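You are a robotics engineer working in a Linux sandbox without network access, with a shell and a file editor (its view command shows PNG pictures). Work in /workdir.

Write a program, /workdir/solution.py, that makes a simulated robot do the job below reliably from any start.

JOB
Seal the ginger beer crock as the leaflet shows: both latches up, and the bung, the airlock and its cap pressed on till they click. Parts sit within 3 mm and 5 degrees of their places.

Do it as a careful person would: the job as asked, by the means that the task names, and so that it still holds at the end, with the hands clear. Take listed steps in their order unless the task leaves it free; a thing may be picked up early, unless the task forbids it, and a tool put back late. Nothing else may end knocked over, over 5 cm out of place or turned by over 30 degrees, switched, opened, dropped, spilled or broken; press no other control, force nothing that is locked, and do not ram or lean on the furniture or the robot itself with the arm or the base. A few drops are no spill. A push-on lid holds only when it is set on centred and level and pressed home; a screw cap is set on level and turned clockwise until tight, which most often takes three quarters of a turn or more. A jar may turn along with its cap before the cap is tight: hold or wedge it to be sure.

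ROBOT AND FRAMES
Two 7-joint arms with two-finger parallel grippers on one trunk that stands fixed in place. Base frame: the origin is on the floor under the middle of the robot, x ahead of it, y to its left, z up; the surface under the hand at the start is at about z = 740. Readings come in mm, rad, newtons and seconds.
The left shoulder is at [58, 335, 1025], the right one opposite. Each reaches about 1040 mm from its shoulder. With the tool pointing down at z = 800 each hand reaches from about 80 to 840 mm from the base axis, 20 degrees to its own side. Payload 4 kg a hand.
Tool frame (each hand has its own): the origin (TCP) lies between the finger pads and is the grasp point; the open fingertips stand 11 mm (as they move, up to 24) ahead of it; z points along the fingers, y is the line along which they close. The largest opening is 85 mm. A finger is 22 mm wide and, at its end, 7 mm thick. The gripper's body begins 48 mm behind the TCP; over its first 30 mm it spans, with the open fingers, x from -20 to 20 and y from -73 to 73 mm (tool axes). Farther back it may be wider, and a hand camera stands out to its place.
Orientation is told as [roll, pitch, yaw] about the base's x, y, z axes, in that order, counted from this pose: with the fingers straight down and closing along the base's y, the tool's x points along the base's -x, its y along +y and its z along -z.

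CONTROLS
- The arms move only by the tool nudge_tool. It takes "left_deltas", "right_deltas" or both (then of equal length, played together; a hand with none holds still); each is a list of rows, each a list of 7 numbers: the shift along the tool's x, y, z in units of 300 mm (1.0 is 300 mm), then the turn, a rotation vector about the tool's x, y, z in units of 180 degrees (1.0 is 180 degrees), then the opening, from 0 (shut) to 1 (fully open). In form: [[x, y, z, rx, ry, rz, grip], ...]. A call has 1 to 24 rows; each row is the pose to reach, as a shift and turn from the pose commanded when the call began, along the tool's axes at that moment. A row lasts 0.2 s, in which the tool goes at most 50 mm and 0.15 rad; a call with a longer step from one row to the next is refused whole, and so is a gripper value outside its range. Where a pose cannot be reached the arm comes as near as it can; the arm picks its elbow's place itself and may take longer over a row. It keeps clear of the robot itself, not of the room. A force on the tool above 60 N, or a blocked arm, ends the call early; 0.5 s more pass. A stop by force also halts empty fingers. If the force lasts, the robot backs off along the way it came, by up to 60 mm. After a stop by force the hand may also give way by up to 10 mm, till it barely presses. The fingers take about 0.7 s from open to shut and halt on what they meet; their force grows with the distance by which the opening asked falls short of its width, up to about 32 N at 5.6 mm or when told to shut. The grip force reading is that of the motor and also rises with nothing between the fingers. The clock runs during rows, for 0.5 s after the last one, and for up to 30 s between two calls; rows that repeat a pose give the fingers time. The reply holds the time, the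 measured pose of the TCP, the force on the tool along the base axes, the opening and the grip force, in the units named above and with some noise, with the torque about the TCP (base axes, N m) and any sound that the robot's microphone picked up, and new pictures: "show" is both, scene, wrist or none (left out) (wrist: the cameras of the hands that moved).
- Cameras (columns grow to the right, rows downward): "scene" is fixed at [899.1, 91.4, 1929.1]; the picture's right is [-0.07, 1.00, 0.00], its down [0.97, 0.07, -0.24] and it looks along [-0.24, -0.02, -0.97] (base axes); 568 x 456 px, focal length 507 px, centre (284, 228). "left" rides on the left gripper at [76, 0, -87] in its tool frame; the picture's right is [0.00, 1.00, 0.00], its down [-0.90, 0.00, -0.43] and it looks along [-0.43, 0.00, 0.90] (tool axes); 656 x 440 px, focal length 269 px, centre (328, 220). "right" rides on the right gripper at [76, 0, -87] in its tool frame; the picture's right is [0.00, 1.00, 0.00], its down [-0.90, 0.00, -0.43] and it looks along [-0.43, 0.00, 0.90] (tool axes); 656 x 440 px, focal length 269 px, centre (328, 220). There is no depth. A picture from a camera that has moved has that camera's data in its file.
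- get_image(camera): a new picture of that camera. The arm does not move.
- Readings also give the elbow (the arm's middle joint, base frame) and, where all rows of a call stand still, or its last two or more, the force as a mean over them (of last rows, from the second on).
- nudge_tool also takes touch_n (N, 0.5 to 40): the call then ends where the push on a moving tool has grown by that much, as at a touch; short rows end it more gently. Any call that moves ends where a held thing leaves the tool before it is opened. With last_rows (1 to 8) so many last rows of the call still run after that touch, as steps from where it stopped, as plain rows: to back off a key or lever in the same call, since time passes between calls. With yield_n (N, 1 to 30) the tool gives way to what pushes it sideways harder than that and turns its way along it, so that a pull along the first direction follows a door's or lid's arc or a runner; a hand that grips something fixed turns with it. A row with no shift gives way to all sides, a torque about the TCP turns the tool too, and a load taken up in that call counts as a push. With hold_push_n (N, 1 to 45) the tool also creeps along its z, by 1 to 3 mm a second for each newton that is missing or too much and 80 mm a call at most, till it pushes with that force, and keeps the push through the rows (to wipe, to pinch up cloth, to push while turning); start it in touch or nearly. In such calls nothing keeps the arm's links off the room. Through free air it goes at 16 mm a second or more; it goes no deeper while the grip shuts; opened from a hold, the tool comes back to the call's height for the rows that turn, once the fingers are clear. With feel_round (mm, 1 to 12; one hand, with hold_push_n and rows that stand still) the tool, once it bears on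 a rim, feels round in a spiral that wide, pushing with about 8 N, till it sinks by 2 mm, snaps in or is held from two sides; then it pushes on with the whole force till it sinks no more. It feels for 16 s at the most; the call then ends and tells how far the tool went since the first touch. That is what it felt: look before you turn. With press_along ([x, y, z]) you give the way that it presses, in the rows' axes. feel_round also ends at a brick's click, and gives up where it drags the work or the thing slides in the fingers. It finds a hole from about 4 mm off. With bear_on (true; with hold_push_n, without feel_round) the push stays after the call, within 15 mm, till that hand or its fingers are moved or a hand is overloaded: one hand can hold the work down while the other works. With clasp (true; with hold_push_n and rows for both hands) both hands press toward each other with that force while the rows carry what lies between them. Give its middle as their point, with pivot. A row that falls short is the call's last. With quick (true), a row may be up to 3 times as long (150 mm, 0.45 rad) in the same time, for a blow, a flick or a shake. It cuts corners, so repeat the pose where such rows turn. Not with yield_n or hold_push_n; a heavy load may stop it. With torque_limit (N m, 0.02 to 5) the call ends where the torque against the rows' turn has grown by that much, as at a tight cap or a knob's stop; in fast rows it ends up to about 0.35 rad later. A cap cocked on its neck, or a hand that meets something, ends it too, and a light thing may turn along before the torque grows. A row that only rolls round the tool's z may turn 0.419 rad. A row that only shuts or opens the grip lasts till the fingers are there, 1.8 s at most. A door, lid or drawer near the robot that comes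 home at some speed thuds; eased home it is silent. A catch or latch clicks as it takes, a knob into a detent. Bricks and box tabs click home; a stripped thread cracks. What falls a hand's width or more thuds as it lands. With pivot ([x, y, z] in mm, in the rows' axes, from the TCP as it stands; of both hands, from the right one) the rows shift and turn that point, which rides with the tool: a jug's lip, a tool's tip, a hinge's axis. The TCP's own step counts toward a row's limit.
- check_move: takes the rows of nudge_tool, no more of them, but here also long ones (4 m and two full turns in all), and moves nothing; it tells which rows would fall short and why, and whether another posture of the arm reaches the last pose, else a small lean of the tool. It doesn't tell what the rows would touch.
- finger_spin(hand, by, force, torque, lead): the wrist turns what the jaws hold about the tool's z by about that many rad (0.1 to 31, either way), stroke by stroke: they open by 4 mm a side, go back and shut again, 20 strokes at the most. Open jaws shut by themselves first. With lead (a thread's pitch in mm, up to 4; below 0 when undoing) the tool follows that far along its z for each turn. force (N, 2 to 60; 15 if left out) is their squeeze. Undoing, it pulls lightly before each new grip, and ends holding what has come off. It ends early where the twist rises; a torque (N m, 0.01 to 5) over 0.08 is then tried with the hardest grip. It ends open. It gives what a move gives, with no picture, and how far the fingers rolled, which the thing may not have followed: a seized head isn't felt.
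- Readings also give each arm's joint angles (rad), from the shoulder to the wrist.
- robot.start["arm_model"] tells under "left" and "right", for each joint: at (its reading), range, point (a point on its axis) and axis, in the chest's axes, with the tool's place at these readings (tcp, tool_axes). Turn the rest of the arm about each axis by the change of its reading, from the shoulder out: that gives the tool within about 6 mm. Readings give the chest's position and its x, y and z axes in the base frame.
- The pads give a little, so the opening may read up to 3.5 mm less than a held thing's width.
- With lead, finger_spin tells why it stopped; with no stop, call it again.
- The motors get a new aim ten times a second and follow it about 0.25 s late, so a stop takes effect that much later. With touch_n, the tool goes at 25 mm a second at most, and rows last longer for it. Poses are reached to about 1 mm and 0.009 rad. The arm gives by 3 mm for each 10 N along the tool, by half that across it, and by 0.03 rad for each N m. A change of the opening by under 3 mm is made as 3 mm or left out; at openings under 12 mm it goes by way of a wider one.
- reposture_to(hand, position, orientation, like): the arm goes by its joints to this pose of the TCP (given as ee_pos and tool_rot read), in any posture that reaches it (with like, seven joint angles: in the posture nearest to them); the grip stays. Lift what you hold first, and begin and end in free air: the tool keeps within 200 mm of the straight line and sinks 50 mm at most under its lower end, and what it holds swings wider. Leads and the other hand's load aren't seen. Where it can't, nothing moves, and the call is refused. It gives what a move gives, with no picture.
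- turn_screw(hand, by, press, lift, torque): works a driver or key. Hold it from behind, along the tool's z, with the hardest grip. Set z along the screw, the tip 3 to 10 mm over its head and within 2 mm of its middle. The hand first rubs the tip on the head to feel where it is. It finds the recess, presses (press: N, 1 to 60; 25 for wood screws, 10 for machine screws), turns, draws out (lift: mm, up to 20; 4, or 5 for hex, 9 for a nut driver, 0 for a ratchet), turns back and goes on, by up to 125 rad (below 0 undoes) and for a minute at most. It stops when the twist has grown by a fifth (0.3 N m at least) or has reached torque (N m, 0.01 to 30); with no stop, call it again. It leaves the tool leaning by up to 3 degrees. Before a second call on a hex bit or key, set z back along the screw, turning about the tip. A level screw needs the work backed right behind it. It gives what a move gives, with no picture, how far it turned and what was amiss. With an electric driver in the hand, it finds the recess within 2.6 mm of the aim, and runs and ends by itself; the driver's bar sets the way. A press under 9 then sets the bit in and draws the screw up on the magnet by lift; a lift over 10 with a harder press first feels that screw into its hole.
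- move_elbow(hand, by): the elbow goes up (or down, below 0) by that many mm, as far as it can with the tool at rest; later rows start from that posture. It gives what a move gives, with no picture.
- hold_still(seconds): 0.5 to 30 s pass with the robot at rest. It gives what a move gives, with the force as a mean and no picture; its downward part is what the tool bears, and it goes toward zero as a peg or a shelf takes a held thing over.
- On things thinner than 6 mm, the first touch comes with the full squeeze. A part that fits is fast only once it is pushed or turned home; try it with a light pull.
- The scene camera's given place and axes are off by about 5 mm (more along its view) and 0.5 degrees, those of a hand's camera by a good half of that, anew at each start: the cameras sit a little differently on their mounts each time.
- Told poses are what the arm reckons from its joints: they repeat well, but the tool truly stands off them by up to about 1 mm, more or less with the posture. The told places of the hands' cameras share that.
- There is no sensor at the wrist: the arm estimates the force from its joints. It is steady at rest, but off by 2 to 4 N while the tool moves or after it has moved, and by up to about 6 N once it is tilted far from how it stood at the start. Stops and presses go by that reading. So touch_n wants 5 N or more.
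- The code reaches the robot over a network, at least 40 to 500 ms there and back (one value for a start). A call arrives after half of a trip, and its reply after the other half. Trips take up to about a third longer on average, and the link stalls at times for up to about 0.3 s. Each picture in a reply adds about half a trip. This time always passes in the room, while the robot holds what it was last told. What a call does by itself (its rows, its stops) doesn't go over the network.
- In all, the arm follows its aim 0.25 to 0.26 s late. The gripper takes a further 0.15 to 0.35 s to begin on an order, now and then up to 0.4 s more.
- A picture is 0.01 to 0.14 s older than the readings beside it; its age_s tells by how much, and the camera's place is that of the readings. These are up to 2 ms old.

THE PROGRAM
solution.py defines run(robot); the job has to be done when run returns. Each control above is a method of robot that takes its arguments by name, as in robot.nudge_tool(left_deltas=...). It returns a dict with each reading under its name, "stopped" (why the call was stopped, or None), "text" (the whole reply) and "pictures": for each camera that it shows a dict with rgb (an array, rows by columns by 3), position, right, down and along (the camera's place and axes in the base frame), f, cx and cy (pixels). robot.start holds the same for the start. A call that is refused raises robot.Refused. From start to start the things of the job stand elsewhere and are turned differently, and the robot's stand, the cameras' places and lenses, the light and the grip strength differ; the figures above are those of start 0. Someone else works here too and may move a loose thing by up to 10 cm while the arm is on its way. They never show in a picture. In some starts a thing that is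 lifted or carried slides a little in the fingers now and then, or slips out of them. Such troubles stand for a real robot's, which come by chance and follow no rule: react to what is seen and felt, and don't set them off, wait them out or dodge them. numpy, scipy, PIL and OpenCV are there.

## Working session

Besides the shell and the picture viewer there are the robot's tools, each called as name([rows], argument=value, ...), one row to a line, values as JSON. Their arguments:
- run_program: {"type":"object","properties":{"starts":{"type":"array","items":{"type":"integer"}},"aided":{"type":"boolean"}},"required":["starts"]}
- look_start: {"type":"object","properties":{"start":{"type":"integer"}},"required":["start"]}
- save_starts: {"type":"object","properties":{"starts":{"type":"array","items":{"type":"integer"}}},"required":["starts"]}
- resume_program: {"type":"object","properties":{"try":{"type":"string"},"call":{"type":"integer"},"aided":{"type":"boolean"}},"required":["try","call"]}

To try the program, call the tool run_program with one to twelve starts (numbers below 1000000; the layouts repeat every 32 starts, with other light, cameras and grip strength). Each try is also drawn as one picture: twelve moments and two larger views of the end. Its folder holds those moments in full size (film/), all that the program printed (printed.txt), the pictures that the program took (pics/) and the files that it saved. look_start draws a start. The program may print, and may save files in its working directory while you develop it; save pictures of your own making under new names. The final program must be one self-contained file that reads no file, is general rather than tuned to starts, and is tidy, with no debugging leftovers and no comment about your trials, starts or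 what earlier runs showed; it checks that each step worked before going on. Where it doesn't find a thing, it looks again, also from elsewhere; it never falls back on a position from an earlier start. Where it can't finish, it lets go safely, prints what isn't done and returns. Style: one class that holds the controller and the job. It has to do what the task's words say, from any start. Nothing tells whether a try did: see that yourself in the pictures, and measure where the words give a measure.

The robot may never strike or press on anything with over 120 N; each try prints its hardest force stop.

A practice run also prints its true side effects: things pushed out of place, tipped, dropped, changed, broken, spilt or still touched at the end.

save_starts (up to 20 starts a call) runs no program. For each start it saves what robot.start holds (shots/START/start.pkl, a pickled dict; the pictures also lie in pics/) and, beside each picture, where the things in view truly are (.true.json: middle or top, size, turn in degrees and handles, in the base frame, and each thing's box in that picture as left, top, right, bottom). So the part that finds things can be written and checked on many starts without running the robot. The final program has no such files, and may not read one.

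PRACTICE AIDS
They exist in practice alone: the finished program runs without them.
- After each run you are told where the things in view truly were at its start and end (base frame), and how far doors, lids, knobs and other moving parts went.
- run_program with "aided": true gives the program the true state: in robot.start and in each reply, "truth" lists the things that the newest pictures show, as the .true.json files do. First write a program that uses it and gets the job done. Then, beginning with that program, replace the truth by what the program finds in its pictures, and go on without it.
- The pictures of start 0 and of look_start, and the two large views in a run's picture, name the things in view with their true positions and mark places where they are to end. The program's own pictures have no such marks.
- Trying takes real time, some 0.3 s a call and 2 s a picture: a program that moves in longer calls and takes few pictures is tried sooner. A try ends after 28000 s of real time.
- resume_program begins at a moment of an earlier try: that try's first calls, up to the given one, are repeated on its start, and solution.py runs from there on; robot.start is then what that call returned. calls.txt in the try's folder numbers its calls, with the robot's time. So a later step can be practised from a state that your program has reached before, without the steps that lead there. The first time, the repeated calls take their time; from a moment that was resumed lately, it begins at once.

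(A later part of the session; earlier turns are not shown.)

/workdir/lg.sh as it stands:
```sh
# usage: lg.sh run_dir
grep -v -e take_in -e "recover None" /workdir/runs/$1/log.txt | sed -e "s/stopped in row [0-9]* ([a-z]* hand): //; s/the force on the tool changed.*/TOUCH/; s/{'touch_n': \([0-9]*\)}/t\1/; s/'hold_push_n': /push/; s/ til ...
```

```bash
cd /workdir && grep take_in runs/025_start11/log.txt | head -12; sh lg.sh 025_start11 | grep -v -e "^\[[0-9]* t[0-9]*\]    [lr] " | cut -c1-110
```

```text
[7 t537] take_in lid 0.81 675 -67 852 err 1.4 0.8 0.0 tilt 0.0/0
[7 t537] take_in block 0.70 851 -307 740 
[7 t537] take_in cap 0.69 501 298 755 err 0.5 0.2 0.5 tilt 180.0/180
[7 t537] take_in float 0.35 681 -257 752 err 166.0 -366.3 -6.5 tilt 90.0/180
[7 t537] take_in bung 0.62 445 -304 768 err 1.2 0.2 0.0 tilt 180.0/180
[7 t537] take_in airlock 0.20 None 
[9 t551] take_in bung 0.74 445 -304 768 err 0.7 -0.1 0.0 tilt 180.0/180
[167 t828] take_in lid 0.82 675 -68 852 err 1.1 0.1 0.0 tilt 0.0/0
[167 t828] take_in block 0.73 851 -306 740 
[167 t828] take_in cap 0.67 501 299 755 err 0.2 1.2 0.5 tilt 180.0/180
[167 t828] take_in float 0.36 656 -69 874 err 172.9 -179.1 115.5 tilt 90.0/180
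[167 t828] take_in bung 0.45 744 191 756 err -0.2 0.4 1.0 tilt 90.0/90
[9 t551] ===== bung cpu 16
[9 t551] pick bung left cost 17.9 lean 120 open 54
[14 t569] #4 locate bung 0.82 443.5 -305.3 768.0 err -0.5 -1.3 0.0 tilt 180.0/180
[16 t571] #5 locate bung 0.78 443.7 -305.3 768.0 err -0.3 -1.3 0.0 tilt 180.0/180
[20 t576] #6 hold bung 0.70 d -0.0 0.0 0.0 w 24.7 err 0.7 -1.3 0.0 tilt 180.0/180 true -2.5 0.3 15.1
[23 t581] #7 hold bung 0.81 d -0.0 -0.0 -0.0 w 24.7 err 0.2 -1.2 0.5 tilt 179.9/180 true -2.8 -0.1 15.6
[26 t590] #8 hold bung 0.71 d -0.5 -0.0 0.0 w 24.3 err 0.1 2.8 0.6 tilt 89.8/90 true 0.4 -0.8 15.6
[32 t602] #9 locate bung 0.87 669.8 217.6 756.0 err 0.2 0.9 1.0 tilt 90.0/90
[32 t602] pick bung left cost 2.7 lean 75 open 54
[35 t608] #10 locate bung 0.58 668.9 216.9 756.0 err -0.6 0.2 1.0 tilt 90.0/90
[37 t610] #11 locate bung 0.69 669.5 216.5 756.0 err -0.1 -0.3 1.0 tilt 90.0/90
[41 t615] #12 hold bung 0.62 d -0.5 -0.0 1.0 w 24.7 err -0.0 -0.1 -0.1 tilt 90.0/90 true 13.7 0.0 20.7
[44 t619] #13 hold bung 0.66 d -0.5 0.0 -0.5 w 24.7 err -0.2 0.8 -1.4 tilt 89.9/90 true 14.2 -0.4 19.1
[46 t625] #14 hold bung 0.70 d -1.5 0.0 0.5 w 24.7 err -0.8 1.1 -1.1 tilt 90.1/90 true 13.3 0.5 20.1
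[52 t636] #15 locate bung 0.54 697.1 226.5 756.0 err -1.3 0.7 1.0 tilt 90.0/90
[52 t636] pick bung left cost 0.3 lean 60 open 54
[55 t642] #16 locate bung 0.64 696.8 226.4 756.0 err -1.5 0.6 1.0 tilt 90.0/90
[57 t644] #17 locate bung 0.62 697.3 226.3 756.0 err -1.1 0.6 1.0 tilt 90.0/90
[61 t650] #18 hold bung 0.59 d 1.0 0.0 -0.9 w 24.7 err -0.7 1.3 1.8 tilt 92.0/90 true 15.0 0.7 26.3
[64 t654] #19 hold bung 0.69 d -0.5 0.0 0.5 w 24.7 err -0.3 1.0 0.6 tilt 92.0/90 true 14.6 0.6 25.5
[66 t657] #20 hold bung 0.67 d 1.0 0.0 -1.9 w 24.7 err 0.3 1.1 1.1 tilt 93.7/88 true 14.4 1.1 24.5
[72 t668] #21 locate bung 0.70 700.5 233.0 756.0 err -0.8 1.4 1.0 tilt 90.0/90
[72 t668] pick bung left cost -0.6 lean 60 open 54
[75 t672] #22 locate bung 0.69 700.6 232.4 756.0 err -0.7 0.7 1.0 tilt 90.0/90
[77 t674] #23 locate bung 0.70 700.6 233.1 756.0 err -0.7 1.5 1.0 tilt 90.0/90
[81 t680] #24 hold bung 0.61 d 3.0 0.0 -0.3 w 24.7 err 0.8 0.9 1.3 tilt 96.0/90 true 15.1 1.1 25.8
[84 t683] #25 hold bung 0.70 d -0.0 -0.0 0.0 w 24.7 err 0.7 0.0 0.7 tilt 95.9/90 true 15.2 0.2 25.2
[86 t686] #26 hold bung 0.72 d -0.5 -0.0 0.5 w 24.7 err 0.3 0.6 0.3 tilt 90.0/84 true 15.4 0.7 25.7
[92 t697] #27 locate bung 0.55 698.8 233.6 756.0 err -0.7 1.4 1.0 tilt 90.0/90
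[92 t697] pick bung left cost -0.7 lean 60 open 54
[95 t700] #28 locate bung 0.64 698.2 233.0 756.0 err -1.2 1.1 1.0 tilt 90.0/90
[97 t703] #29 locate bung 0.68 698.5 233.2 756.0 err -0.8 1.5 1.0 tilt 90.0/90
[101 t710] #30 hold bung 0.57 d 3.0 0.0 -0.7 w 24.7 err 0.4 0.8 1.7 tilt 96.0/90 true 14.2 0.9 26.6
[104 t714] #31 hold bung 0.67 d -0.0 0.0 -0.0 w 24.7 err 0.3 0.2 1.7 tilt 95.8/90 true 14.2 0.2 26.6
[106 t716] #32 hold bung 0.70 d 0.0 0.0 -0.0 w 24.7 err 0.6 0.2 1.6 tilt 90.0/84 true 14.1 0.4 26.5
[112 t728] #33 locate bung 0.63 699.5 234.0 756.0 err -0.9 1.2 1.0 tilt 90.0/90
[112 t728] pick bung left cost -0.7 lean 60 open 54
[115 t732] #34 locate bung 0.65 698.7 233.7 756.0 err -1.7 0.8 1.0 tilt 90.0/90
[117 t735] #35 locate bung 0.70 699.3 234.3 756.0 err -1.0 1.4 1.0 tilt 90.0/90
[121 t741] #36 hold bung 0.54 d 2.5 0.0 -0.7 w 24.7 err 0.6 0.3 1.4 tilt 96.0/90 true 13.4 0.4 25.6
[124 t745] #37 hold bung 0.63 d 0.0 0.0 -0.0 w 24.7 err 0.2 0.5 1.2 tilt 96.0/90 true 13.9 0.5 25.7
[126 t748] #38 hold bung 0.69 d 0.0 0.0 -0.5 w 24.7 err 0.4 0.4 0.7 tilt 90.1/84 true 14.0 0.5 24.7
[132 t758] #39 locate bung 0.59 699.4 233.1 756.0 err -0.9 1.4 1.0 tilt 90.0/90
[132 t758] pick bung left cost -0.7 lean 60 open 54
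[135 t762] #40 locate bung 0.69 699.3 232.5 756.0 err -1.0 1.0 1.0 tilt 90.0/90
[137 t764] #41 locate bung 0.69 699.1 233.1 756.0 err -1.2 1.4 1.0 tilt 90.0/90
[141 t770] #42 hold bung 0.55 d 2.0 -0.0 -0.9 w 24.7 err -0.0 0.8 2.3 tilt 92.0/90 true 13.9 0.7 25.0
[144 t774] #43 hold bung 0.69 d -0.5 -0.0 0.5 w 24.7 err -0.6 1.0 0.9 tilt 92.0/90 true 14.7 0.7 24.6
[146 t776] #44 hold bung 0.70 d -0.0 0.0 0.5 w 24.7 err -0.2 1.4 1.1 tilt 90.0/88 true 14.4 1.2 25.2
[152 t787] #45 locate bung 0.73 701.1 232.9 756.0 err -1.2 1.2 1.0 tilt 90.0/90
[169 t841] pick bung left cost 0.5 lean 60 open 54
[173 t853] #51 locate bung 0.69 743.5 191.6 756.0 err -0.8 0.8 1.0 tilt 90.0/90
[175 t856] #52 locate bung 0.58 743.5 192.0 756.0 err -0.8 1.4 1.0 tilt 90.0/90
[179 t862] #53 hold bung 0.63 d 0.4 0.0 1.3 w 24.7 err 0.1 0.7 0.5 tilt 88.0/90 true 12.9 0.7 26.1
[182 t866] #54 hold bung 0.70 d -0.5 0.0 0.0 w 24.7 err -0.5 1.4 0.1 tilt 87.9/90 true 13.4 0.8 26.0
[184 t868] #55 hold bung 0.69 d 1.6 0.0 -1.7 w 24.7 err -0.9 0.6 1.9 tilt 94.0/92 true 13.4 0.3 26.7
[190 t880] #56 locate bung 0.64 702.6 232.3 756.0 err -0.7 0.7 1.0 tilt 90.0/90
[190 t880] pick bung left cost -0.5 lean 60 open 54
[193 t884] #57 locate bung 0.66 702.0 232.0 756.0 err -1.3 0.3 1.0 tilt 90.0/90
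[195 t886] #58 locate bung 0.65 702.2 232.5 756.0 err -1.1 0.8 1.0 tilt 90.0/90
[199 t893] #59 hold bung 0.60 d 2.0 0.0 -1.3 w 24.7 err -0.0 1.3 2.1 tilt 94.0/90 true 13.6 1.2 25.7
[202 t896] #60 hold bung 0.61 d -0.0 0.0 0.6 w 24.7 err 0.4 0.2 1.2 tilt 95.8/90 true 13.2 0.3 25.5
[204 t899] #61 hold bung 0.72 d -0.0 0.0 -0.0 w 24.7 err 0.5 0.7 0.9 tilt 89.9/84 true 13.5 0.7 25.4
[210 t911] #62 locate bung 0.64 699.8 233.5 756.0 err -0.4 0.9 1.0 tilt 90.0/90
[210 t911] pick bung left cost -0.7 lean 60 open 54
[213 t915] #63 locate bung 0.68 699.3 233.5 756.0 err -1.0 0.8 1.0 tilt 90.0/90
[215 t917] #64 locate bung 0.69 699.6 233.9 756.0 err -0.7 1.4 1.0 tilt 90.0/90
[219 t923] #65 hold bung 0.56 d 3.0 -0.0 -0.8 w 24.7 err 0.5 0.9 2.2 tilt 94.0/90 true 14.5 0.9 25.3
[222 t927] #66 hold bung 0.69 d -0.0 0.0 0.0 w 24.7 err 0.7 1.1 1.6 tilt 95.9/90 true 14.4 1.2 25.2
[224 t930] #67 hold bung 0.68 d 0.0 -0.0 0.0 w 24.7 err 0.6 0.4 1.1 tilt 90.1/84 true 14.6 0.6 24.7
[230 t940] #68 locate bung 0.66 699.2 234.3 756.0 err -1.1 1.5 1.0 tilt 90.0/90
[230 t940] pick bung left cost -0.7 lean 60 open 54
[233 t944] #69 locate bung 0.66 699.0 233.8 756.0 err -1.4 1.0 1.0 tilt 90.0/90
[235 t947] #70 locate bung 0.70 699.2 234.0 756.0 err -1.1 1.4 1.0 tilt 90.0/90
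[239 t952] #71 hold bung 0.57 d 0.5 -0.0 -0.0 w 24.7 err -0.8 1.0 1.3 tilt 90.0/90 true 13.7 0.7 25.8
[242 t956] #72 hold bung 0.63 d 1.5 0.0 -0.9 w 24.7 err -0.8 0.3 1.4 tilt 91.9/90 true 14.8 0.0 25.4
[244 t959] #73 hold bung 0.71 d -0.5 -0.0 1.0 w 24.7 err -0.1 0.9 0.4 tilt 90.2/88 true 14.3 0.8 25.3
[250 t970] #74 locate bung 0.70 700.8 232.8 756.0 err -1.6 1.0 1.0 tilt 90.0/90
[250 t970] pick bung left cost -0.7 lean 60 open 54
[253 t974] #75 locate bung 0.68 700.7 232.4 756.0 err -1.6 0.8 1.0 tilt 90.0/90
[255 t977] #76 locate bung 0.65 700.8 232.6 756.0 err -1.4 1.1 1.0 tilt 90.0/90
[259 t983] #77 hold bung 0.54 d 1.5 0.0 -0.4 w 24.7 err -0.4 0.6 1.6 tilt 92.0/90 true 13.6 0.4 25.9
[262 t987] #78 hold bung 0.66 d 0.5 -0.0 0.0 w 24.7 err -0.4 0.4 1.5 tilt 92.0/90 true 14.1 0.3 25.8
[264 t989] #79 hold bung 0.65 d -0.0 0.0 -0.0 w 24.7 err 0.3 0.2 2.2 tilt 90.2/88 true 13.2 0.4 26.0
[270 t1000] #80 locate bung 0.71 700.4 233.7 756.0 err -0.9 0.9 1.0 tilt 90.0/90
[270 t1000] pick bung left cost -0.7 lean 60 open 54
[273 t1004] #81 locate bung 0.68 700.4 233.1 756.0 err -1.0 0.2 1.0 tilt 90.0/90
[275 t1006] #82 locate bung 0.61 700.5 233.5 756.0 err -0.9 0.9 1.0 tilt 90.0/90
[279 t1013] #83 hold bung 0.55 d 3.0 -0.0 -1.3 w 24.7 err -0.0 1.1 2.6 tilt 94.0/90 true 14.6 1.1 25.8
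[282 t1016] #84 hold bung 0.66 d 0.5 0.0 0.0 w 24.7 err 0.2 0.1 1.4 tilt 96.1/90 true 15.0 0.2 24.9
[284 t1019] #85 hold bung 0.69 d -0.5 0.0 0.5 w 24.7 err 0.6 1.2 1.1 tilt 90.2/84 true 14.7 1.3 25.2
[290 t1030] #86 locate bung 0.59 699.5 234.3 756.0 err -0.9 1.3 1.0 tilt 90.0/90
[290 t1030] pick bung left cost -0.7 lean 60 open 54
[293 t1034] #87 locate bung 0.65 698.8 233.6 756.0 err -1.5 0.9 1.0 tilt 90.0/90
[295 t1036] #88 locate bung 0.66 699.3 233.9 756.0 err -1.0 1.2 1.0 tilt 90.0/90
[299 t1041] #89 hold bung 0.56 d 2.5 0.0 -1.3 w 24.7 err 0.5 0.6 2.4 tilt 94.0/90 true 14.3 0.7 25.3
[302 t1046] #90 hold bung 0.69 d -0.0 0.0 0.5 w 24.7 err -0.1 0.5 0.8 tilt 95.9/90 true 15.3 0.4 25.2
[304 t1049] #91 hold bung 0.70 d -0.0 -0.0 0.0 w 24.7 err 0.1 0.3 1.4 tilt 90.0/84 true 14.9 0.3 25.6
[310 t1060] #92 locate bung 0.62 698.8 233.9 756.0 err -1.5 1.2 1.0 tilt 90.0/90
[327 t1115] pick bung left cost 8.5 lean 90 open 54
[330 t1126] #98 locate bung 0.46 712.2 188.9 756.0 err -3.8 -0.9 1.0 tilt 90.0/90
[332 t1128] #99 locate bung 0.42 711.5 187.5 756.0 err -4.5 -2.3 1.0 tilt 90.0/90
[336 t1134] #100 hold bung 0.27 d -0.0 -0.0 0.0 w 22.0 err -0.5 -0.3 1.0 tilt 90.0/90 true 12.7 -0.0 12.4
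[339 t1138] #101 hold bung 0.22 d -0.0 0.0 6.5 w 22.0 err -0.8 -0.0 -5.6 tilt 90.0/90 true 12.6 -0.4 12.3
[342 t1146] #102 hold bung 0.16 d 0.0 0.0 6.0 w 22.0 err 0.7 0.5 -12.2 tilt 90.1/90 true 13.0 0.8 11.8
[348 t1158] #103 locate bung 0.42 697.2 221.1 756.0 err 1.5 -3.8 1.0 tilt 90.0/90
[348 t1158] pick bung left cost 2.1 lean 75 open 54
[351 t1162] #104 locate bung 0.39 696.1 222.4 756.0 err -0.0 -3.0 1.0 tilt 90.0/90
[353 t1164] #105 locate bung 0.46 696.2 223.0 756.0 err -0.2 -2.6 1.0 tilt 90.0/90
[357 t1170] #106 hold bung 0.36 d -0.1 -0.0 1.9 w 22.0 err 1.3 0.2 0.1 tilt 86.0/91 true 13.8 1.0 20.1
[360 t1174] #107 hold bung 0.31 d -0.0 -0.0 -0.0 w 22.0 err 1.2 0.5 -1.4 tilt 86.0/91 true 14.4 1.2 18.7
[362 t1176] #108 hold bung 0.32 d 0.0 0.0 0.0 w 22.0 err 1.1 0.5 -0.2 tilt 89.8/91 true 14.1 1.0 19.8
[368 t1187] #109 locate bung 0.44 697.3 222.4 756.0 err -0.9 -2.0 1.0 tilt 90.0/90
[368 t1187] pick bung left cost 2.1 lean 75 open 54
[371 t1192] #110 locate bung 0.45 697.5 221.6 756.0 err -0.8 -2.9 1.0 tilt 90.0/90
[373 t1194] #111 locate bung 0.44 697.5 222.1 756.0 err -0.8 -2.4 1.0 tilt 90.0/90
[377 t1199] #112 hold bung 0.39 d 0.5 0.0 0.0 w 21.7 err 0.8 0.5 1.1 tilt 90.0/90 true 14.2 0.9 20.3
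[380 t1203] #113 hold bung 0.29 d -0.0 -0.0 0.0 w 21.7 err 0.5 0.4 1.4 tilt 89.9/90 true 14.3 0.6 20.6
[382 t1206] #114 hold bung 0.31 d 0.4 -0.0 2.0 w 21.7 err 0.9 0.5 0.3 tilt 86.0/90 true 14.9 1.0 20.5
[388 t1216] #115 locate bung 0.44 697.2 222.6 756.0 err -0.3 -2.1 1.0 tilt 90.0/90
[388 t1216] pick bung left cost 0.8 lean 60 open 54
[391 t1222] #116 locate bung 0.39 696.5 222.2 756.0 err -0.9 -2.5 1.0 tilt 90.0/90
[393 t1224] #117 locate bung 0.36 695.6 222.3 756.0 err -1.5 -2.1 1.0 tilt 90.0/90
[397 t1229] #118 hold bung 0.36 d 3.4 -0.0 -2.3 w 22.0 err 1.5 -0.7 3.2 tilt 96.0/90 true 13.4 0.6 24.5
[400 t1233] #119 hold bung 0.32 d 0.4 -0.0 -1.0 w 22.0 err 0.1 -0.9 4.1 tilt 98.0/91 true 13.9 -0.5 25.2
[402 t1236] #120 hold bung 0.37 d 0.0 0.0 -0.5 w 22.0 err 1.6 -1.2 3.6 tilt 90.0/91 true 13.4 -0.0 24.0
[408 t1247] #121 locate bung 0.40 695.1 226.2 756.0 err -0.7 -1.9 1.0 tilt 90.0/90
[408 t1247] pick bung left cost 0.1 lean 60 open 54
[411 t1250] #122 locate bung 0.37 694.8 225.8 756.0 err -1.1 -2.4 1.0 tilt 90.0/90
[413 t1253] #123 locate bung 0.34 694.1 225.9 756.0 err -1.7 -2.2 1.0 tilt 90.0/90
[417 t1260] #124 hold bung 0.36 d 3.9 -0.0 -2.7 w 22.4 err 0.1 -0.4 3.3 tilt 98.0/91 true 14.2 -0.3 26.0
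[420 t1264] #125 hold bung 0.36 d 0.0 0.0 0.0 w 22.4 err 1.1 -1.1 3.9 tilt 97.9/91 true 12.9 -0.3 25.9
[422 t1266] #126 hold bung 0.37 d 0.5 -0.0 0.5 w 22.0 err 1.1 -0.5 2.7 tilt 90.0/91 true 14.6 0.1 25.9
[428 t1277] #127 locate bung 0.43 695.1 226.3 756.0 err -1.0 -2.1 1.0 tilt 90.0/90
[428 t1277] pick bung left cost -0.1 lean 60 open 54
[431 t1281] #128 locate bung 0.38 694.9 226.1 756.0 err -1.1 -2.2 1.0 tilt 90.0/90
[433 t1283] #129 locate bung 0.37 693.5 225.8 756.0 err -2.1 -2.1 1.0 tilt 90.0/90
[437 t1288] #130 hold bung 0.39 d 3.9 -0.0 -1.8 w 22.4 err 0.9 -0.7 3.0 tilt 96.0/90 true 14.5 0.1 24.8
[440 t1292] #131 hold bung 0.36 d 1.4 -0.0 -0.5 w 22.4 err 1.0 -1.1 2.8 tilt 98.0/90 true 15.6 -0.2 24.4
[442 t1295] #132 hold bung 0.36 d -1.0 -0.0 -0.5 w 22.4 err 1.1 -0.6 2.9 tilt 90.2/91 true 15.0 0.1 24.4
[448 t1306] #133 locate bung 0.39 694.6 227.1 756.0 err -0.6 -1.4 1.0 tilt 90.0/90
[448 t1306] pick bung left cost -0.2 lean 60 open 54
[451 t1310] #134 locate bung 0.37 694.2 226.9 756.0 err -1.1 -1.8 1.0 tilt 90.0/90
[453 t1312] #135 locate bung 0.00 694.2 226.9 756.0 err -1.1 -1.8 1.0 tilt 90.0/90
[464 t1346] pick bung right cost -0.1 lean 60 open 54
[468 t1359] #140 locate bung 0.64 691.6 249.3 756.0 err 0.5 0.3 1.0 tilt 90.0/90
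[470 t1361] #141 locate bung 0.64 692.5 249.8 756.0 err 1.2 0.8 1.0 tilt 90.0/90
[474 t1367] #142 hold bung 0.63 d 1.4 0.0 -2.2 w 24.7 err 1.5 0.9 2.2 tilt 96.0/90 true 11.6 -0.8 24.1
[477 t1371] #143 hold bung 0.68 d 0.0 0.0 0.5 w 24.7 err 1.2 1.0 1.1 tilt 95.9/90 true 12.2 -0.5 23.7
[480 t1378] #144 hold bung 0.70 d -0.5 -0.0 1.0 w 24.7 err 2.0 -0.4 0.4 tilt 90.1/84 true 11.8 -0.9 24.0
[486 t1388] #145 locate bung 0.48 520.5 -353.7 756.0 err 2.1 -0.7 1.0 tilt 90.0/90
[486 t1388] pick bung right cost 3.0 lean 75 open 54
[489 t1394] #146 locate bung 0.46 519.2 -353.1 756.0 err 0.9 -0.3 1.0 tilt 90.0/90
[491 t1396] #147 locate bung 0.50 519.4 -353.3 756.0 err 1.1 -0.7 1.0 tilt 90.0/90
[495 t1402] #148 hold bung 0.63 d 0.0 0.0 0.5 w 24.7 err 1.3 -0.8 0.5 tilt 90.0/90 true 13.6 -1.1 20.3
[498 t1405] #149 hold bung 0.66 d 0.5 0.0 0.0 w 24.3 err 0.6 -1.1 0.6 tilt 89.9/90 true 14.8 -1.2 20.6
[500 t1408] #150 hold bung 0.70 d -0.5 -0.0 0.5 w 24.3 err 0.6 -0.1 0.4 tilt 90.0/90 true 14.0 -0.3 20.8
[506 t1419] #151 locate bung 0.51 521.1 -352.5 756.0 err 0.8 0.1 1.0 tilt 90.0/90
[506 t1419] pick bung right cost 2.5 lean 75 open 54
[509 t1423] #152 locate bung 0.47 521.3 -352.8 756.0 err 1.0 -0.0 1.0 tilt 90.0/90
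[511 t1425] #153 locate bung 0.51 521.1 -352.5 756.0 err 0.8 0.1 1.0 tilt 90.0/90
[515 t1431] #154 hold bung 0.60 d -0.5 -0.0 0.5 w 24.7 err 0.5 -0.1 0.4 tilt 90.0/90 true 13.3 -0.2 20.9
[518 t1435] #155 hold bung 0.69 d -0.5 -0.0 2.0 w 24.7 err 0.4 -0.2 -1.6 tilt 89.9/90 true 13.4 -0.3 21.0
[520 t1437] #156 hold bung 0.67 d -0.5 0.0 0.0 w 24.7 err 0.7 -0.2 -1.5 tilt 90.0/90 true 12.6 -0.4 21.0
[526 t1448] #157 locate bung 0.50 521.9 -353.0 756.0 err 0.7 -0.3 1.0 tilt 90.0/90
[526 t1448] pick bung right cost 2.5 lean 75 open 54
[529 t1452] #158 locate bung 0.49 522.4 -353.1 756.0 err 1.1 -0.5 1.0 tilt 90.0/90
[531 t1454] #159 locate bung 0.48 522.0 -353.3 756.0 err 0.7 -0.5 1.0 tilt 90.0/90
< truncated lines 181-218 >
...3.1 -303.5 740.0 err 1.1 -0.5 0.0
[703 t1843] #212 locate bung 0.80 443.2 -303.4 740.0 err 1.2 -0.4 0.0
[707 t1849] #213 hold bung 0.56 d -1.0 0.0 -0.5 w 23.6 err 0.8 0.4 0.7 true 0.9 0.8 27.1
[710 t1853] #214 hold bung 0.47 d 0.0 0.0 1.0 w 23.6 err -0.7 0.8 -0.1 tilt 0.1/0 true 2.2 0.1 27.1
[712 t1858] #215 hold bung 0.66 d -0.5 0.0 0.0 w 23.6 err 0.6 1.9 -0.1 tilt 0.1/0 true 2.4 0.5 26.9
[712 t1858] #215 locate lid 0.88 674.4 -67.5 852.0 err 0.4 0.5 -0.0
[715 t1861] #216 hold bung 0.59 d -0.5 0.0 0.0 w 28.9 err 0.3 1.8 -0.2 tilt 0.1/0 true 1.9 0.2 26.9
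[715 t1861] #216 locate lid 0.87 674.3 -67.3 852.0 err 0.3 0.7 -0.0
[724 t1878] #217 locate lid 0.88 674.5 -68.0 852.0 err 0.5 -0.0 -0.0
[724 t1878] #217 confirm bung 0.78 0.00 err 0.5 -0.0 -0.0
[724 t1878] ===== airlock cpu 204
[724 t1878] pick airlock right cost 6.2 lean 82 open 57
[728 t1886] #218 locate airlock 0.73 617.9 -223.1 757.5 err 0.2 -0.5 0.5 tilt 90.0/90
[730 t1887] #219 locate airlock 0.74 617.4 -222.5 757.5 err -0.3 0.0 0.5 tilt 90.0/90
[734 t1893] #220 hold airlock 0.72 d -0.0 -0.0 -1.5 w 35.0 err -0.2 -0.2 -0.0 tilt 90.0/90 true -10.7 -0.1 11.
[737 t1897] #221 hold airlock 0.45 d 0.0 -0.0 -0.0 w 35.0 err -0.6 -0.4 0.5 tilt 90.0/90 true -10.4 -0.5 11.6
[740 t1905] #222 hold airlock 0.53 d -0.5 -0.0 0.0 w 35.0 err 0.3 -1.4 -0.5 tilt 0.1/0 true -11.0 -0.6 9.9
[740 t1905] #222 locate lid bung 0.71 675.5 -69.1 852.0 err 1.5 -1.1 -0.0
[743 t1908] #223 hold airlock 0.57 d 0.5 -0.0 0.5 w 35.0 err 1.0 -0.6 0.8 tilt 0.2/0 true -11.7 0.5 10.6
[743 t1908] #223 locate lid bung 0.66 676.1 -69.8 852.0 err 2.1 -1.8 -0.0
[752 t1925] #224 locate lid bung 0.81 675.4 -68.7 852.0 err 1.4 -0.7 -0.0
[752 t1925] #224 confirm airlock 0.57 0.00 err 1.4 -0.7 -0.0
[752 t1925] ===== float cpu 206
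[752 t1925] pick float right cost 16.7 lean 120 open 45
[758 t1940] #225 locate float 0.55 501.0 119.9 777.0 err 2.0 0.9 0.5 tilt 180.0/180
[760 t1942] #226 locate float 0.66 501.2 118.9 777.0 err 2.2 -0.1 0.5 tilt 180.0/180
[764 t1948] #227 hold float 0.63 d 0.0 0.0 0.0 w 22.8 err 1.6 -0.1 -0.5 tilt 180.0/180 true 0.7 -1.6 20.8
[767 t1952] #228 hold float 0.60 d 0.0 0.0 -0.0 w 22.8 err 1.2 0.2 -0.3 tilt 179.9/180 true 0.4 -1.1 20.6
[773 t1966] #229 hold float 0.59 d -0.5 -0.0 -1.5 w 22.8 err 0.7 -0.1 1.0 tilt 89.7/90 true -0.4 -0.1 20.7
[779 t1976] #230 locate float 0.74 533.7 -299.9 751.5 err 0.2 0.2 0.5 tilt 90.0/89
[779 t1976] pick float right cost 4.9 lean 75 open 45
[782 t1982] #231 locate float 0.85 534.9 -300.2 751.5 err 1.4 -0.2 0.5 tilt 90.0/89
[784 t1984] #232 locate float 0.87 534.5 -300.5 751.5 err 1.0 -0.5 0.5 tilt 90.0/89
[788 t1990] #233 hold float 0.68 d -0.0 0.0 0.0 w 22.8 err 1.0 -0.3 0.5 tilt 90.0/89 true -1.5 -0.3 18.9
[791 t1994] #234 hold float 0.65 d -0.5 0.0 1.5 w 22.8 err 0.3 -1.2 -1.4 tilt 90.0/89 true -0.9 -1.2 18.7
[793 t1996] #235 hold float 0.67 d 0.3 -0.0 -0.6 w 22.8 err 0.9 -0.3 -1.1 tilt 92.0/89 true -1.3 -0.3 18.9
[799 t2007] #236 locate float 0.88 533.6 -299.5 751.5 err 1.1 -0.6 0.5 tilt 90.0/89
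[799 t2007] pick float right cost 3.8 lean 75 open 45
[802 t2011] #237 locate float 0.85 533.8 -299.7 751.5 err 1.3 -0.7 0.5 tilt 90.0/89
[804 t2013] #238 locate float 0.88 533.6 -299.9 751.5 err 1.1 -0.8 0.5 tilt 90.0/89
[808 t2018] #239 hold float 0.68 d 0.0 0.0 0.0 w 22.8 err 1.1 -0.7 0.5 tilt 90.0/89 true -1.3 -0.7 18.7
[811 t2022] #240 hold float 0.62 d -0.2 0.0 1.4 w 22.8 err 0.9 -0.9 -1.5 tilt 92.0/89 true -1.0 -0.9 18.8
[813 t2025] #241 hold float 0.63 d -0.0 -0.0 0.0 w 22.8 err 0.9 -0.9 -1.4 tilt 90.2/87 true -1.1 -0.9 19.0
[819 t2035] #242 locate float 0.86 534.0 -299.9 751.5 err 0.5 -0.9 0.5 tilt 90.0/89
[819 t2035] pick float right cost 3.7 lean 75 open 45
[822 t2039] #243 locate float 0.85 534.7 -299.9 751.5 err 1.2 -0.7 0.5 tilt 90.0/89
[824 t2041] #244 locate float 0.88 534.3 -300.0 751.5 err 0.8 -0.9 0.5 tilt 90.0/89
[828 t2047] #245 hold float 0.70 d 0.0 0.0 0.0 w 22.8 err 0.8 -0.9 0.5 tilt 90.0/89 true -0.8 -1.0 18.7
[831 t2051] #246 hold float 0.65 d -0.0 -0.0 1.0 w 22.8 err 0.8 -0.6 -0.1 tilt 90.1/89 true -0.6 -0.6 19.1
[833 t2053] #247 hold float 0.65 d -0.0 -0.0 0.5 w 22.8 err 0.8 -0.4 -0.8 tilt 90.2/89 true -0.5 -0.4 18.9
[839 t2066] #248 locate float 0.88 533.9 -299.8 751.5 err 1.4 -1.1 0.5 tilt 90.0/89
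[839 t2066] pick float right cost 3.8 lean 75 open 45
[842 t2070] #249 locate float 0.84 534.2 -299.5 751.5 err 1.7 -0.6 0.5 tilt 90.0/89
[844 t2072] #250 locate float 0.89 533.8 -299.9 751.5 err 1.3 -0.9 0.5 tilt 90.0/89
[848 t2078] #251 hold float 0.72 d -0.0 0.0 -0.0 w 22.8 err 0.3 -0.8 0.5 tilt 90.0/89 true -0.2 -0.7 18.9
[851 t2082] #252 hold float 0.58 d -0.0 0.0 0.7 w 22.8 err 0.1 -1.3 -1.8 tilt 94.1/89 true 0.4 -1.2 18.8
[853 t2084] #253 hold float 0.67 d -0.5 0.0 0.0 w 22.8 err 0.1 -1.1 -1.2 tilt 90.0/85 true -0.4 -1.0 19.3
[859 t2095] #254 locate float 0.83 534.6 -299.9 751.5 err 1.1 -0.6 0.5 tilt 90.0/89
[859 t2095] pick float right cost 3.7 lean 75 open 45
[862 t2099] #255 locate float 0.85 534.9 -299.7 751.5 err 1.4 -0.5 0.5 tilt 90.0/89
[864 t2101] #256 locate float 0.89 534.7 -300.0 751.5 err 1.2 -0.8 0.5 tilt 90.0/89
[868 t2107] #257 hold float 0.70 d 0.0 -0.0 -0.5 w 22.8 err 1.1 -0.5 1.0 tilt 90.0/89 true -1.3 -0.4 18.6
[871 t2111] #258 hold float 0.60 d -0.3 0.0 1.4 w 22.8 err 1.1 -1.2 -0.7 tilt 91.7/89 true -1.4 -1.1 19.0
[873 t2113] #259 hold float 0.61 d -0.5 0.0 0.0 w 22.8 err 0.2 -0.8 -2.0 tilt 90.2/88 true -0.7 -0.7 18.0
[879 t2124] #260 locate float 0.88 533.2 -299.5 751.5 err 0.7 -0.4 0.5 tilt 90.0/89
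[879 t2124] pick float right cost 3.7 lean 75 open 45
[882 t2128] #261 locate float 0.84 533.7 -299.4 751.5 err 1.2 -0.4 0.5 tilt 90.0/89
[884 t2130] #262 locate float 0.88 533.4 -299.6 751.5 err 0.9 -0.5 0.5 tilt 90.0/89
[888 t2135] #263 hold float 0.71 d -0.0 -0.0 0.0 w 22.8 err 0.9 -1.0 0.5 tilt 90.0/89 true -0.9 -1.0 18.3
[891 t2139] #264 hold float 0.61 d -0.3 0.0 1.4 w 22.8 err 0.3 -0.7 -0.9 tilt 92.0/89 true -0.4 -0.7 19.1
[893 t2142] #265 hold float 0.62 d -0.0 0.0 0.0 w 22.8 err 0.8 -0.7 -1.1 tilt 90.0/87 true -0.9 -0.7 18.8
[899 t2152] #266 locate float 0.87 534.3 -299.9 751.5 err 0.8 -0.9 0.5 tilt 90.0/89
[917 t2203] pick float right cost 1.9 lean 60 open 45
[920 t2212] #272 locate float 0.71 495.0 -237.4 751.5 err -0.5 -0.6 0.5 tilt 90.0/90
[922 t2214] #273 locate float 0.65 494.9 -237.6 751.5 err -0.6 -0.7 0.5 tilt 90.0/90
[926 t2220] #274 hold float 0.61 d 1.0 0.0 -2.0 w 22.8 err 1.2 -0.5 1.7 tilt 90.0/90 true 0.7 -0.6 21.1
[929 t2223] #275 hold float 0.76 d -0.5 0.0 -0.5 w 22.8 err 1.3 0.4 1.9 tilt 89.9/90 true 0.3 0.3 20.7
[933 t2236] #276 hold float 0.69 d 2.3 -0.0 3.5 w 22.8 err 1.1 -0.3 2.0 tilt 7.9/180 true -0.9 0.5 20.0
[939 t2247] #277 locate float 0.79 501.4 -300.8 740.0 err 1.4 0.2 0.5 tilt 0.0/180
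[939 t2247] pick float right cost 7.4 lean 10 open 45
[944 t2258] #278 locate float 0.81 501.1 -301.3 740.0 err 1.1 -0.3 0.5 tilt 0.0/180
[944 t2258] pick float left cost 16.4 lean 120 open 45
[951 t2277] #279 locate float 0.85 500.2 -302.6 777.0 err 0.2 -1.6 0.5 tilt 180.0/180
[953 t2278] #280 locate float 0.88 500.4 -302.4 777.0 err 0.4 -1.4 0.5 tilt 180.0/180
[957 t2284] #281 hold float 0.73 d 0.1 0.0 0.1 w 22.4 err 0.5 -0.9 -0.4 tilt 178.0/180 true 0.2 0.3 19.1
[960 t2288] #282 hold float 0.69 d -0.0 -0.0 0.0 w 22.4 err 0.5 -0.6 -0.1 tilt 178.0/180 true 0.1 0.3 19.5
[963 t2297] #283 hold float 0.56 d -2.0 0.0 1.0 w 22.4 err -2.9 2.0 0.3 tilt 89.9/92 true 1.5 1.0 19.8
[969 t2308] #284 locate float 0.59 470.9 111.4 751.5 err -2.6 1.3 0.5 tilt 90.0/90
[969 t2308] pick float right cost 0.5 lean 45 open 45
[974 t2321] #285 locate float 0.86 474.9 110.7 751.5 err 1.3 0.5 0.5 tilt 90.0/90
[976 t2323] #286 locate float 0.83 474.3 110.8 751.5 err 0.8 0.5 0.5 tilt 90.0/90
[980 t2329] #287 hold float 0.80 d -0.0 0.0 -0.0 w 22.4 err 0.8 -0.4 -0.5 tilt 90.0/90 true -0.3 -0.1 22.3
[983 t2332] #288 hold float 0.84 d 0.7 -0.0 -0.5 w 22.4 err 1.5 -0.3 0.1 tilt 91.9/90 true -0.9 0.3 22.2
[986 t2340] #289 hold float 0.79 d -1.0 -0.0 1.5 w 22.4 err -0.7 1.8 0.6 tilt 0.0/2 true 1.0 0.4 23.7
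[992 t2351] #290 locate float 0.72 500.1 -299.0 740.0 err 0.1 1.0 0.5
[992 t2351] pick float right cost 6.4 lean 10 open 45
[995 t2356] #291 locate float 0.61 500.7 -300.2 740.0 err 0.7 -0.2 0.5
[997 t2358] #292 locate float 0.70 500.6 -299.9 740.0 err 0.6 0.1 0.5
[1001 t2364] #293 hold float 0.52 d 0.6 0.0 -0.7 w 22.8 err 0.8 -0.0 0.1 tilt 2.0/0 true 2.3 0.8 30.0
[1004 t2367] #294 hold float 0.42 d -0.0 0.0 0.0 w 22.8 err 0.4 -0.2 0.6 tilt 2.0/0 true 2.3 0.4 30.5
[1007 t2374] #295 hold float 0.61 d 0.0 0.0 -0.0 w 22.8 err 0.8 0.7 1.0 tilt 0.3/2 true 3.7 0.3 30.6
[1007 t2374] #295 locate lid airlock 0.81 674.7 -68.3 852.0 err 0.7 -0.3 -0.0
[1010 t2377] #296 hold float 0.55 d 0.0 -0.0 1.0 w 22.8 err 0.7 0.6 0.1 tilt 0.3/2 true 3.4 0.3 30.8
[1010 t2377] #296 locate lid airlock 0.79 674.9 -68.3 852.0 err 0.9 -0.3 -0.0
[1013 t2381] #297 locate lid airlock 0.77 674.8 -68.1 852.0 err 0.8 -0.1 -0.0
[1017 t2387] #298 locate lid airlock 0.81 674.7 -68.2 852.0 err 0.7 -0.2 -0.0
[1017 t2387] #298 confirm float 0.45 0.00 err 1.7 0.8 -0.5
[1017 t2387] ===== cap cpu 237
[1017 t2387] pick cap right cost 18.0 lean 120 open 64
[1021 t2398] #299 locate cap 0.82 502.8 299.7 755.0 err 1.8 1.7 0.5 tilt 180.0/180
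[1023 t2399] #300 locate cap 0.85 502.9 299.1 755.0 err 1.9 1.1 0.5 tilt 180.0/180
[1027 t2406] #301 hold cap 0.82 d -0.0 -0.0 0.0 w 42.2 err 1.9 1.1 -0.5 tilt 180.0/180 true -6.6 -1.9 17.6
[1030 t2409] #302 hold cap 0.82 d -2.5 -0.0 2.0 w 42.2 err 1.6 1.2 -3.6 tilt 178.1/180 true -6.3 -1.6 18.2
[1036 t2423] #303 hold cap 0.81 d 0.0 -0.0 -0.0 w 42.2 err -3.8 -1.5 -0.1 tilt 89.9/88 true -5.4 -0.2 18.8
[1042 t2434] #304 locate cap 0.89 512.4 -301.0 761.0 err -0.7 -0.5 0.0 tilt 90.0/90
[1042 t2434] pick cap right cost 2.6 lean 75 open 64
[1045 t2440] #305 locate cap 0.79 513.6 -299.9 761.0 err 0.5 0.7 0.0 tilt 90.0/90
[1047 t2441] #306 locate cap 0.84 513.6 -300.3 761.0 err 0.5 0.3 0.0 tilt 90.0/90
[1051 t2447] #307 hold cap 0.83 d -0.0 0.0 -0.0 w 41.4 err 1.5 0.3 0.0 tilt 90.0/90 true 5.6 -0.2 16.2
[1054 t2451] #308 hold cap 0.83 d 0.0 -0.0 0.5 w 41.4 err 1.3 0.6 -0.7 tilt 90.1/90 true 5.9 0.1 16.1
[1056 t2454] #309 hold cap 0.81 d -0.0 -0.0 0.0 w 41.4 err 0.7 -0.1 -0.2 tilt 90.1/90 true 6.5 -0.4 16.8
[1062 t2464] #310 locate cap 0.83 508.3 -296.5 761.0 err 1.1 0.2 0.0 tilt 90.0/90
[1062 t2464] pick cap right cost 1.3 lean 75 open 64
[1065 t2468] #311 locate cap 0.79 508.4 -296.0 761.0 err 1.3 0.8 0.0 tilt 90.0/90
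[1067 t2470] #312 locate cap 0.83 508.5 -296.6 761.0 err 1.4 0.1 0.0 tilt 90.0/90
[1071 t2476] #313 hold cap 0.82 d -0.5 -0.0 -0.0 w 42.2 err 1.0 -0.2 -1.1 tilt 90.0/90 true 6.3 -0.5 15.1
[1074 t2480] #314 hold cap 0.83 d -0.0 0.0 1.0 w 42.2 err 0.6 -0.0 -1.9 tilt 90.0/90 true 6.7 -0.2 15.4
[1076 t2482] #315 hold cap 0.82 d -0.5 0.0 -0.5 w 42.2 err 0.1 -0.5 -1.6 tilt 90.0/90 true 6.8 -0.5 15.3
[1082 t2493] #316 locate cap 0.82 508.0 -293.8 761.0 err 0.9 -0.0 0.0 tilt 90.0/90
[1082 t2493] pick cap right cost 1.3 lean 75 open 64
[1085 t2497] #317 locate cap 0.80 508.3 -293.5 761.0 err 1.1 0.2 0.0 tilt 90.0/90
[1087 t2499] #318 locate cap 0.83 508.0 -294.0 761.0 err 0.9 -0.3 0.0 tilt 90.0/90
[1091 t2505] #319 hold cap 0.82 d -0.0 0.0 -0.0 w 41.4 err 0.9 -0.2 0.0 tilt 90.0/90 true 6.8 -0.5 16.3
[1094 t2509] #320 hold cap 0.81 d -0.5 -0.0 1.5 w 41.4 err 0.4 0.1 -1.4 tilt 89.9/90 true 7.0 -0.0 16.5
[1096 t2511] #321 hold cap 0.86 d 0.0 -0.0 -0.5 w 41.4 err 0.6 -0.6 -1.2 tilt 90.0/90 true 7.0 -0.8 16.2
[1102 t2522] #322 locate cap 0.82 509.9 -300.1 761.0 err 0.8 -0.4 0.0 tilt 90.0/90
[1102 t2522] pick cap right cost 1.3 lean 75 open 64
[1105 t2526] #323 locate cap 0.79 510.0 -300.1 761.0 err 0.9 -0.3 0.0 tilt 90.0/90
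[1107 t2528] #324 locate cap 0.83 509.8 -300.3 761.0 err 0.6 -0.6 0.0 tilt 90.0/90
[1111 t2534] #325 hold cap 0.81 d 0.0 0.0 0.0 w 41.4 err 0.5 -0.3 -1.0 tilt 90.0/90 true 7.1 -0.5 15.7
[1114 t2538] #326 hold cap 0.83 d 0.0 0.0 0.5 w 41.4 err 0.6 0.2 -1.1 tilt 90.0/90 true 7.0 0.0 16.1
[1116 t2541] #327 hold cap 0.82 d -0.5 -0.0 -0.5 w 41.4 err 0.3 -0.4 -0.9 tilt 90.0/90 true 6.9 -0.5 15.9
[1122 t2552] #328 locate cap 0.83 508.3 -297.2 761.0 err 0.2 0.4 0.0 tilt 90.0/90
[1122 t2552] pick cap right cost 1.3 lean 75 open 64
[1125 t2556] #329 locate cap 0.80 508.7 -297.2 761.0 err 0.6 0.5 0.0 tilt 90.0/90
[1127 t2557] #330 locate cap 0.83 508.6 -297.4 761.0 err 0.5 0.2 0.0 tilt 90.0/90
[1131 t2564] #331 hold cap 0.83 d 0.0 -0.0 0.0 w 41.4 err 1.4 -0.6 -1.0 tilt 90.0/90 true 6.6 -1.0 15.3
[1134 t2567] #332 hold cap 0.83 d -0.0 -0.0 -0.0 w 41.4 err 0.4 -0.6 -0.4 tilt 90.0/90 true 7.4 -0.7 16.1
[1136 t2570] #333 hold cap 0.83 d 0.0 0.0 0.0 w 41.4 err 0.6 -0.3 0.4 tilt 90.0/90 true 6.9 -0.5 16.8
[1142 t2581] #334 locate cap 0.82 508.9 -300.0 761.0 err 0.8 -0.4 0.0 tilt 90.0/90
[1142 t2581] pick cap right cost 1.3 lean 75 open 64
[1145 t2584] #335 locate cap 0.79 509.3 -300.0 761.0 err 1.1 -0.3 0.0 tilt 90.0/90
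[1147 t2587] #336 locate cap 0.82 509.1 -300.0 761.0 err 1.0 -0.4 0.0 tilt 90.0/90
[1151 t2593] #337 hold cap 0.83 d -0.0 -0.0 0.0 w 41.0 err 1.1 -0.6 -0.0 tilt 90.0/90 true 6.4 -0.9 16.4
[1154 t2596] #338 hold cap 0.85 d -0.5 -0.0 1.5 w 41.0 err 0.9 -0.5 -1.4 tilt 90.0/90 true 6.4 -0.8 16.6
[1156 t2599] #339 hold cap 0.84 d -0.0 -0.0 0.0 w 41.0 err 1.1 -0.1 -1.2 tilt 90.1/90 true 6.0 -0.5 16.8
[1162 t2610] #340 locate cap 0.82 508.6 -297.9 761.0 err 0.5 -0.2 0.0 tilt 90.0/90
[1180 t2662] pick cap right cost -1.8 lean 45 open 64
[1184 t2673] #346 locate cap 0.81 549.8 -254.0 761.0 err 1.5 -0.3 0.0 tilt 90.0/88
[1186 t2675] #347 locate cap 0.83 549.9 -254.3 761.0 err 1.6 -0.6 0.0 tilt 90.0/88
[1190 t2681] #348 hold cap 0.74 d 0.1 0.0 0.4 w 41.0 err 0.8 -0.4 -0.9 tilt 88.0/88 true 6.0 -0.8 19.8
[1193 t2685] #349 hold cap 0.76 d -0.5 0.0 0.5 w 41.0 err 1.0 -0.9 -0.6 tilt 88.0/88 true 5.4 -1.3 20.6
[1197 t2694] #350 hold cap 0.70 d 0.4 0.0 -0.9 w 41.0 err 1.8 -1.8 0.9 tilt 2.1/0 true 7.8 0.0 19.4
[1203 t2705] #351 locate cap 0.86 501.0 -299.7 740.0 err 3.0 -0.7 0.5
[1203 t2705] pick cap right cost 7.6 lean 10 open 64
[1206 t2712] #352 locate cap 0.86 498.7 -299.0 740.0 err 0.7 0.0 0.5
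[1208 t2714] #353 locate cap 0.90 499.0 -299.1 740.0 err 1.0 -0.1 0.5
[1212 t2719] #354 hold cap 0.80 d -1.0 -0.0 0.5 w 42.2 err 1.3 -1.1 -0.8 true 0.5 -1.3 18.4
[1215 t2723] #355 hold cap 0.76 d 0.0 0.0 0.5 w 42.2 err 1.0 -1.5 -0.3 tilt 0.1/0 true 0.9 -1.0 19.4
[1218 t2729] #356 hold cap 0.75 d -1.0 0.0 -0.0 w 42.2 err 2.4 -1.2 -0.9 tilt 1.9/0 true 0.6 0.5 18.6
[1218 t2729] #356 locate lid airlock 0.81 674.7 -68.1 852.0 err 0.7 -0.1 -0.0
[1221 t2732] #357 hold cap 0.71 d 0.0 0.0 0.5 w 42.2 err 2.7 -1.6 -1.5 tilt 0.1/2 true 0.9 0.8 18.3
[1221 t2732] #357 locate lid airlock 0.74 675.2 -68.3 852.0 err 1.2 -0.3 -0.0
[1229 t2747] #358 locate lid airlock 0.79 674.7 -67.9 852.0 err 0.7 0.1 -0.0
[1229 t2747] #358 confirm cap 0.80 0.00 err 1.7 0.1 -0.5 tilt 0.0/1
[1231 t2757] END cpu 263.37482927
```

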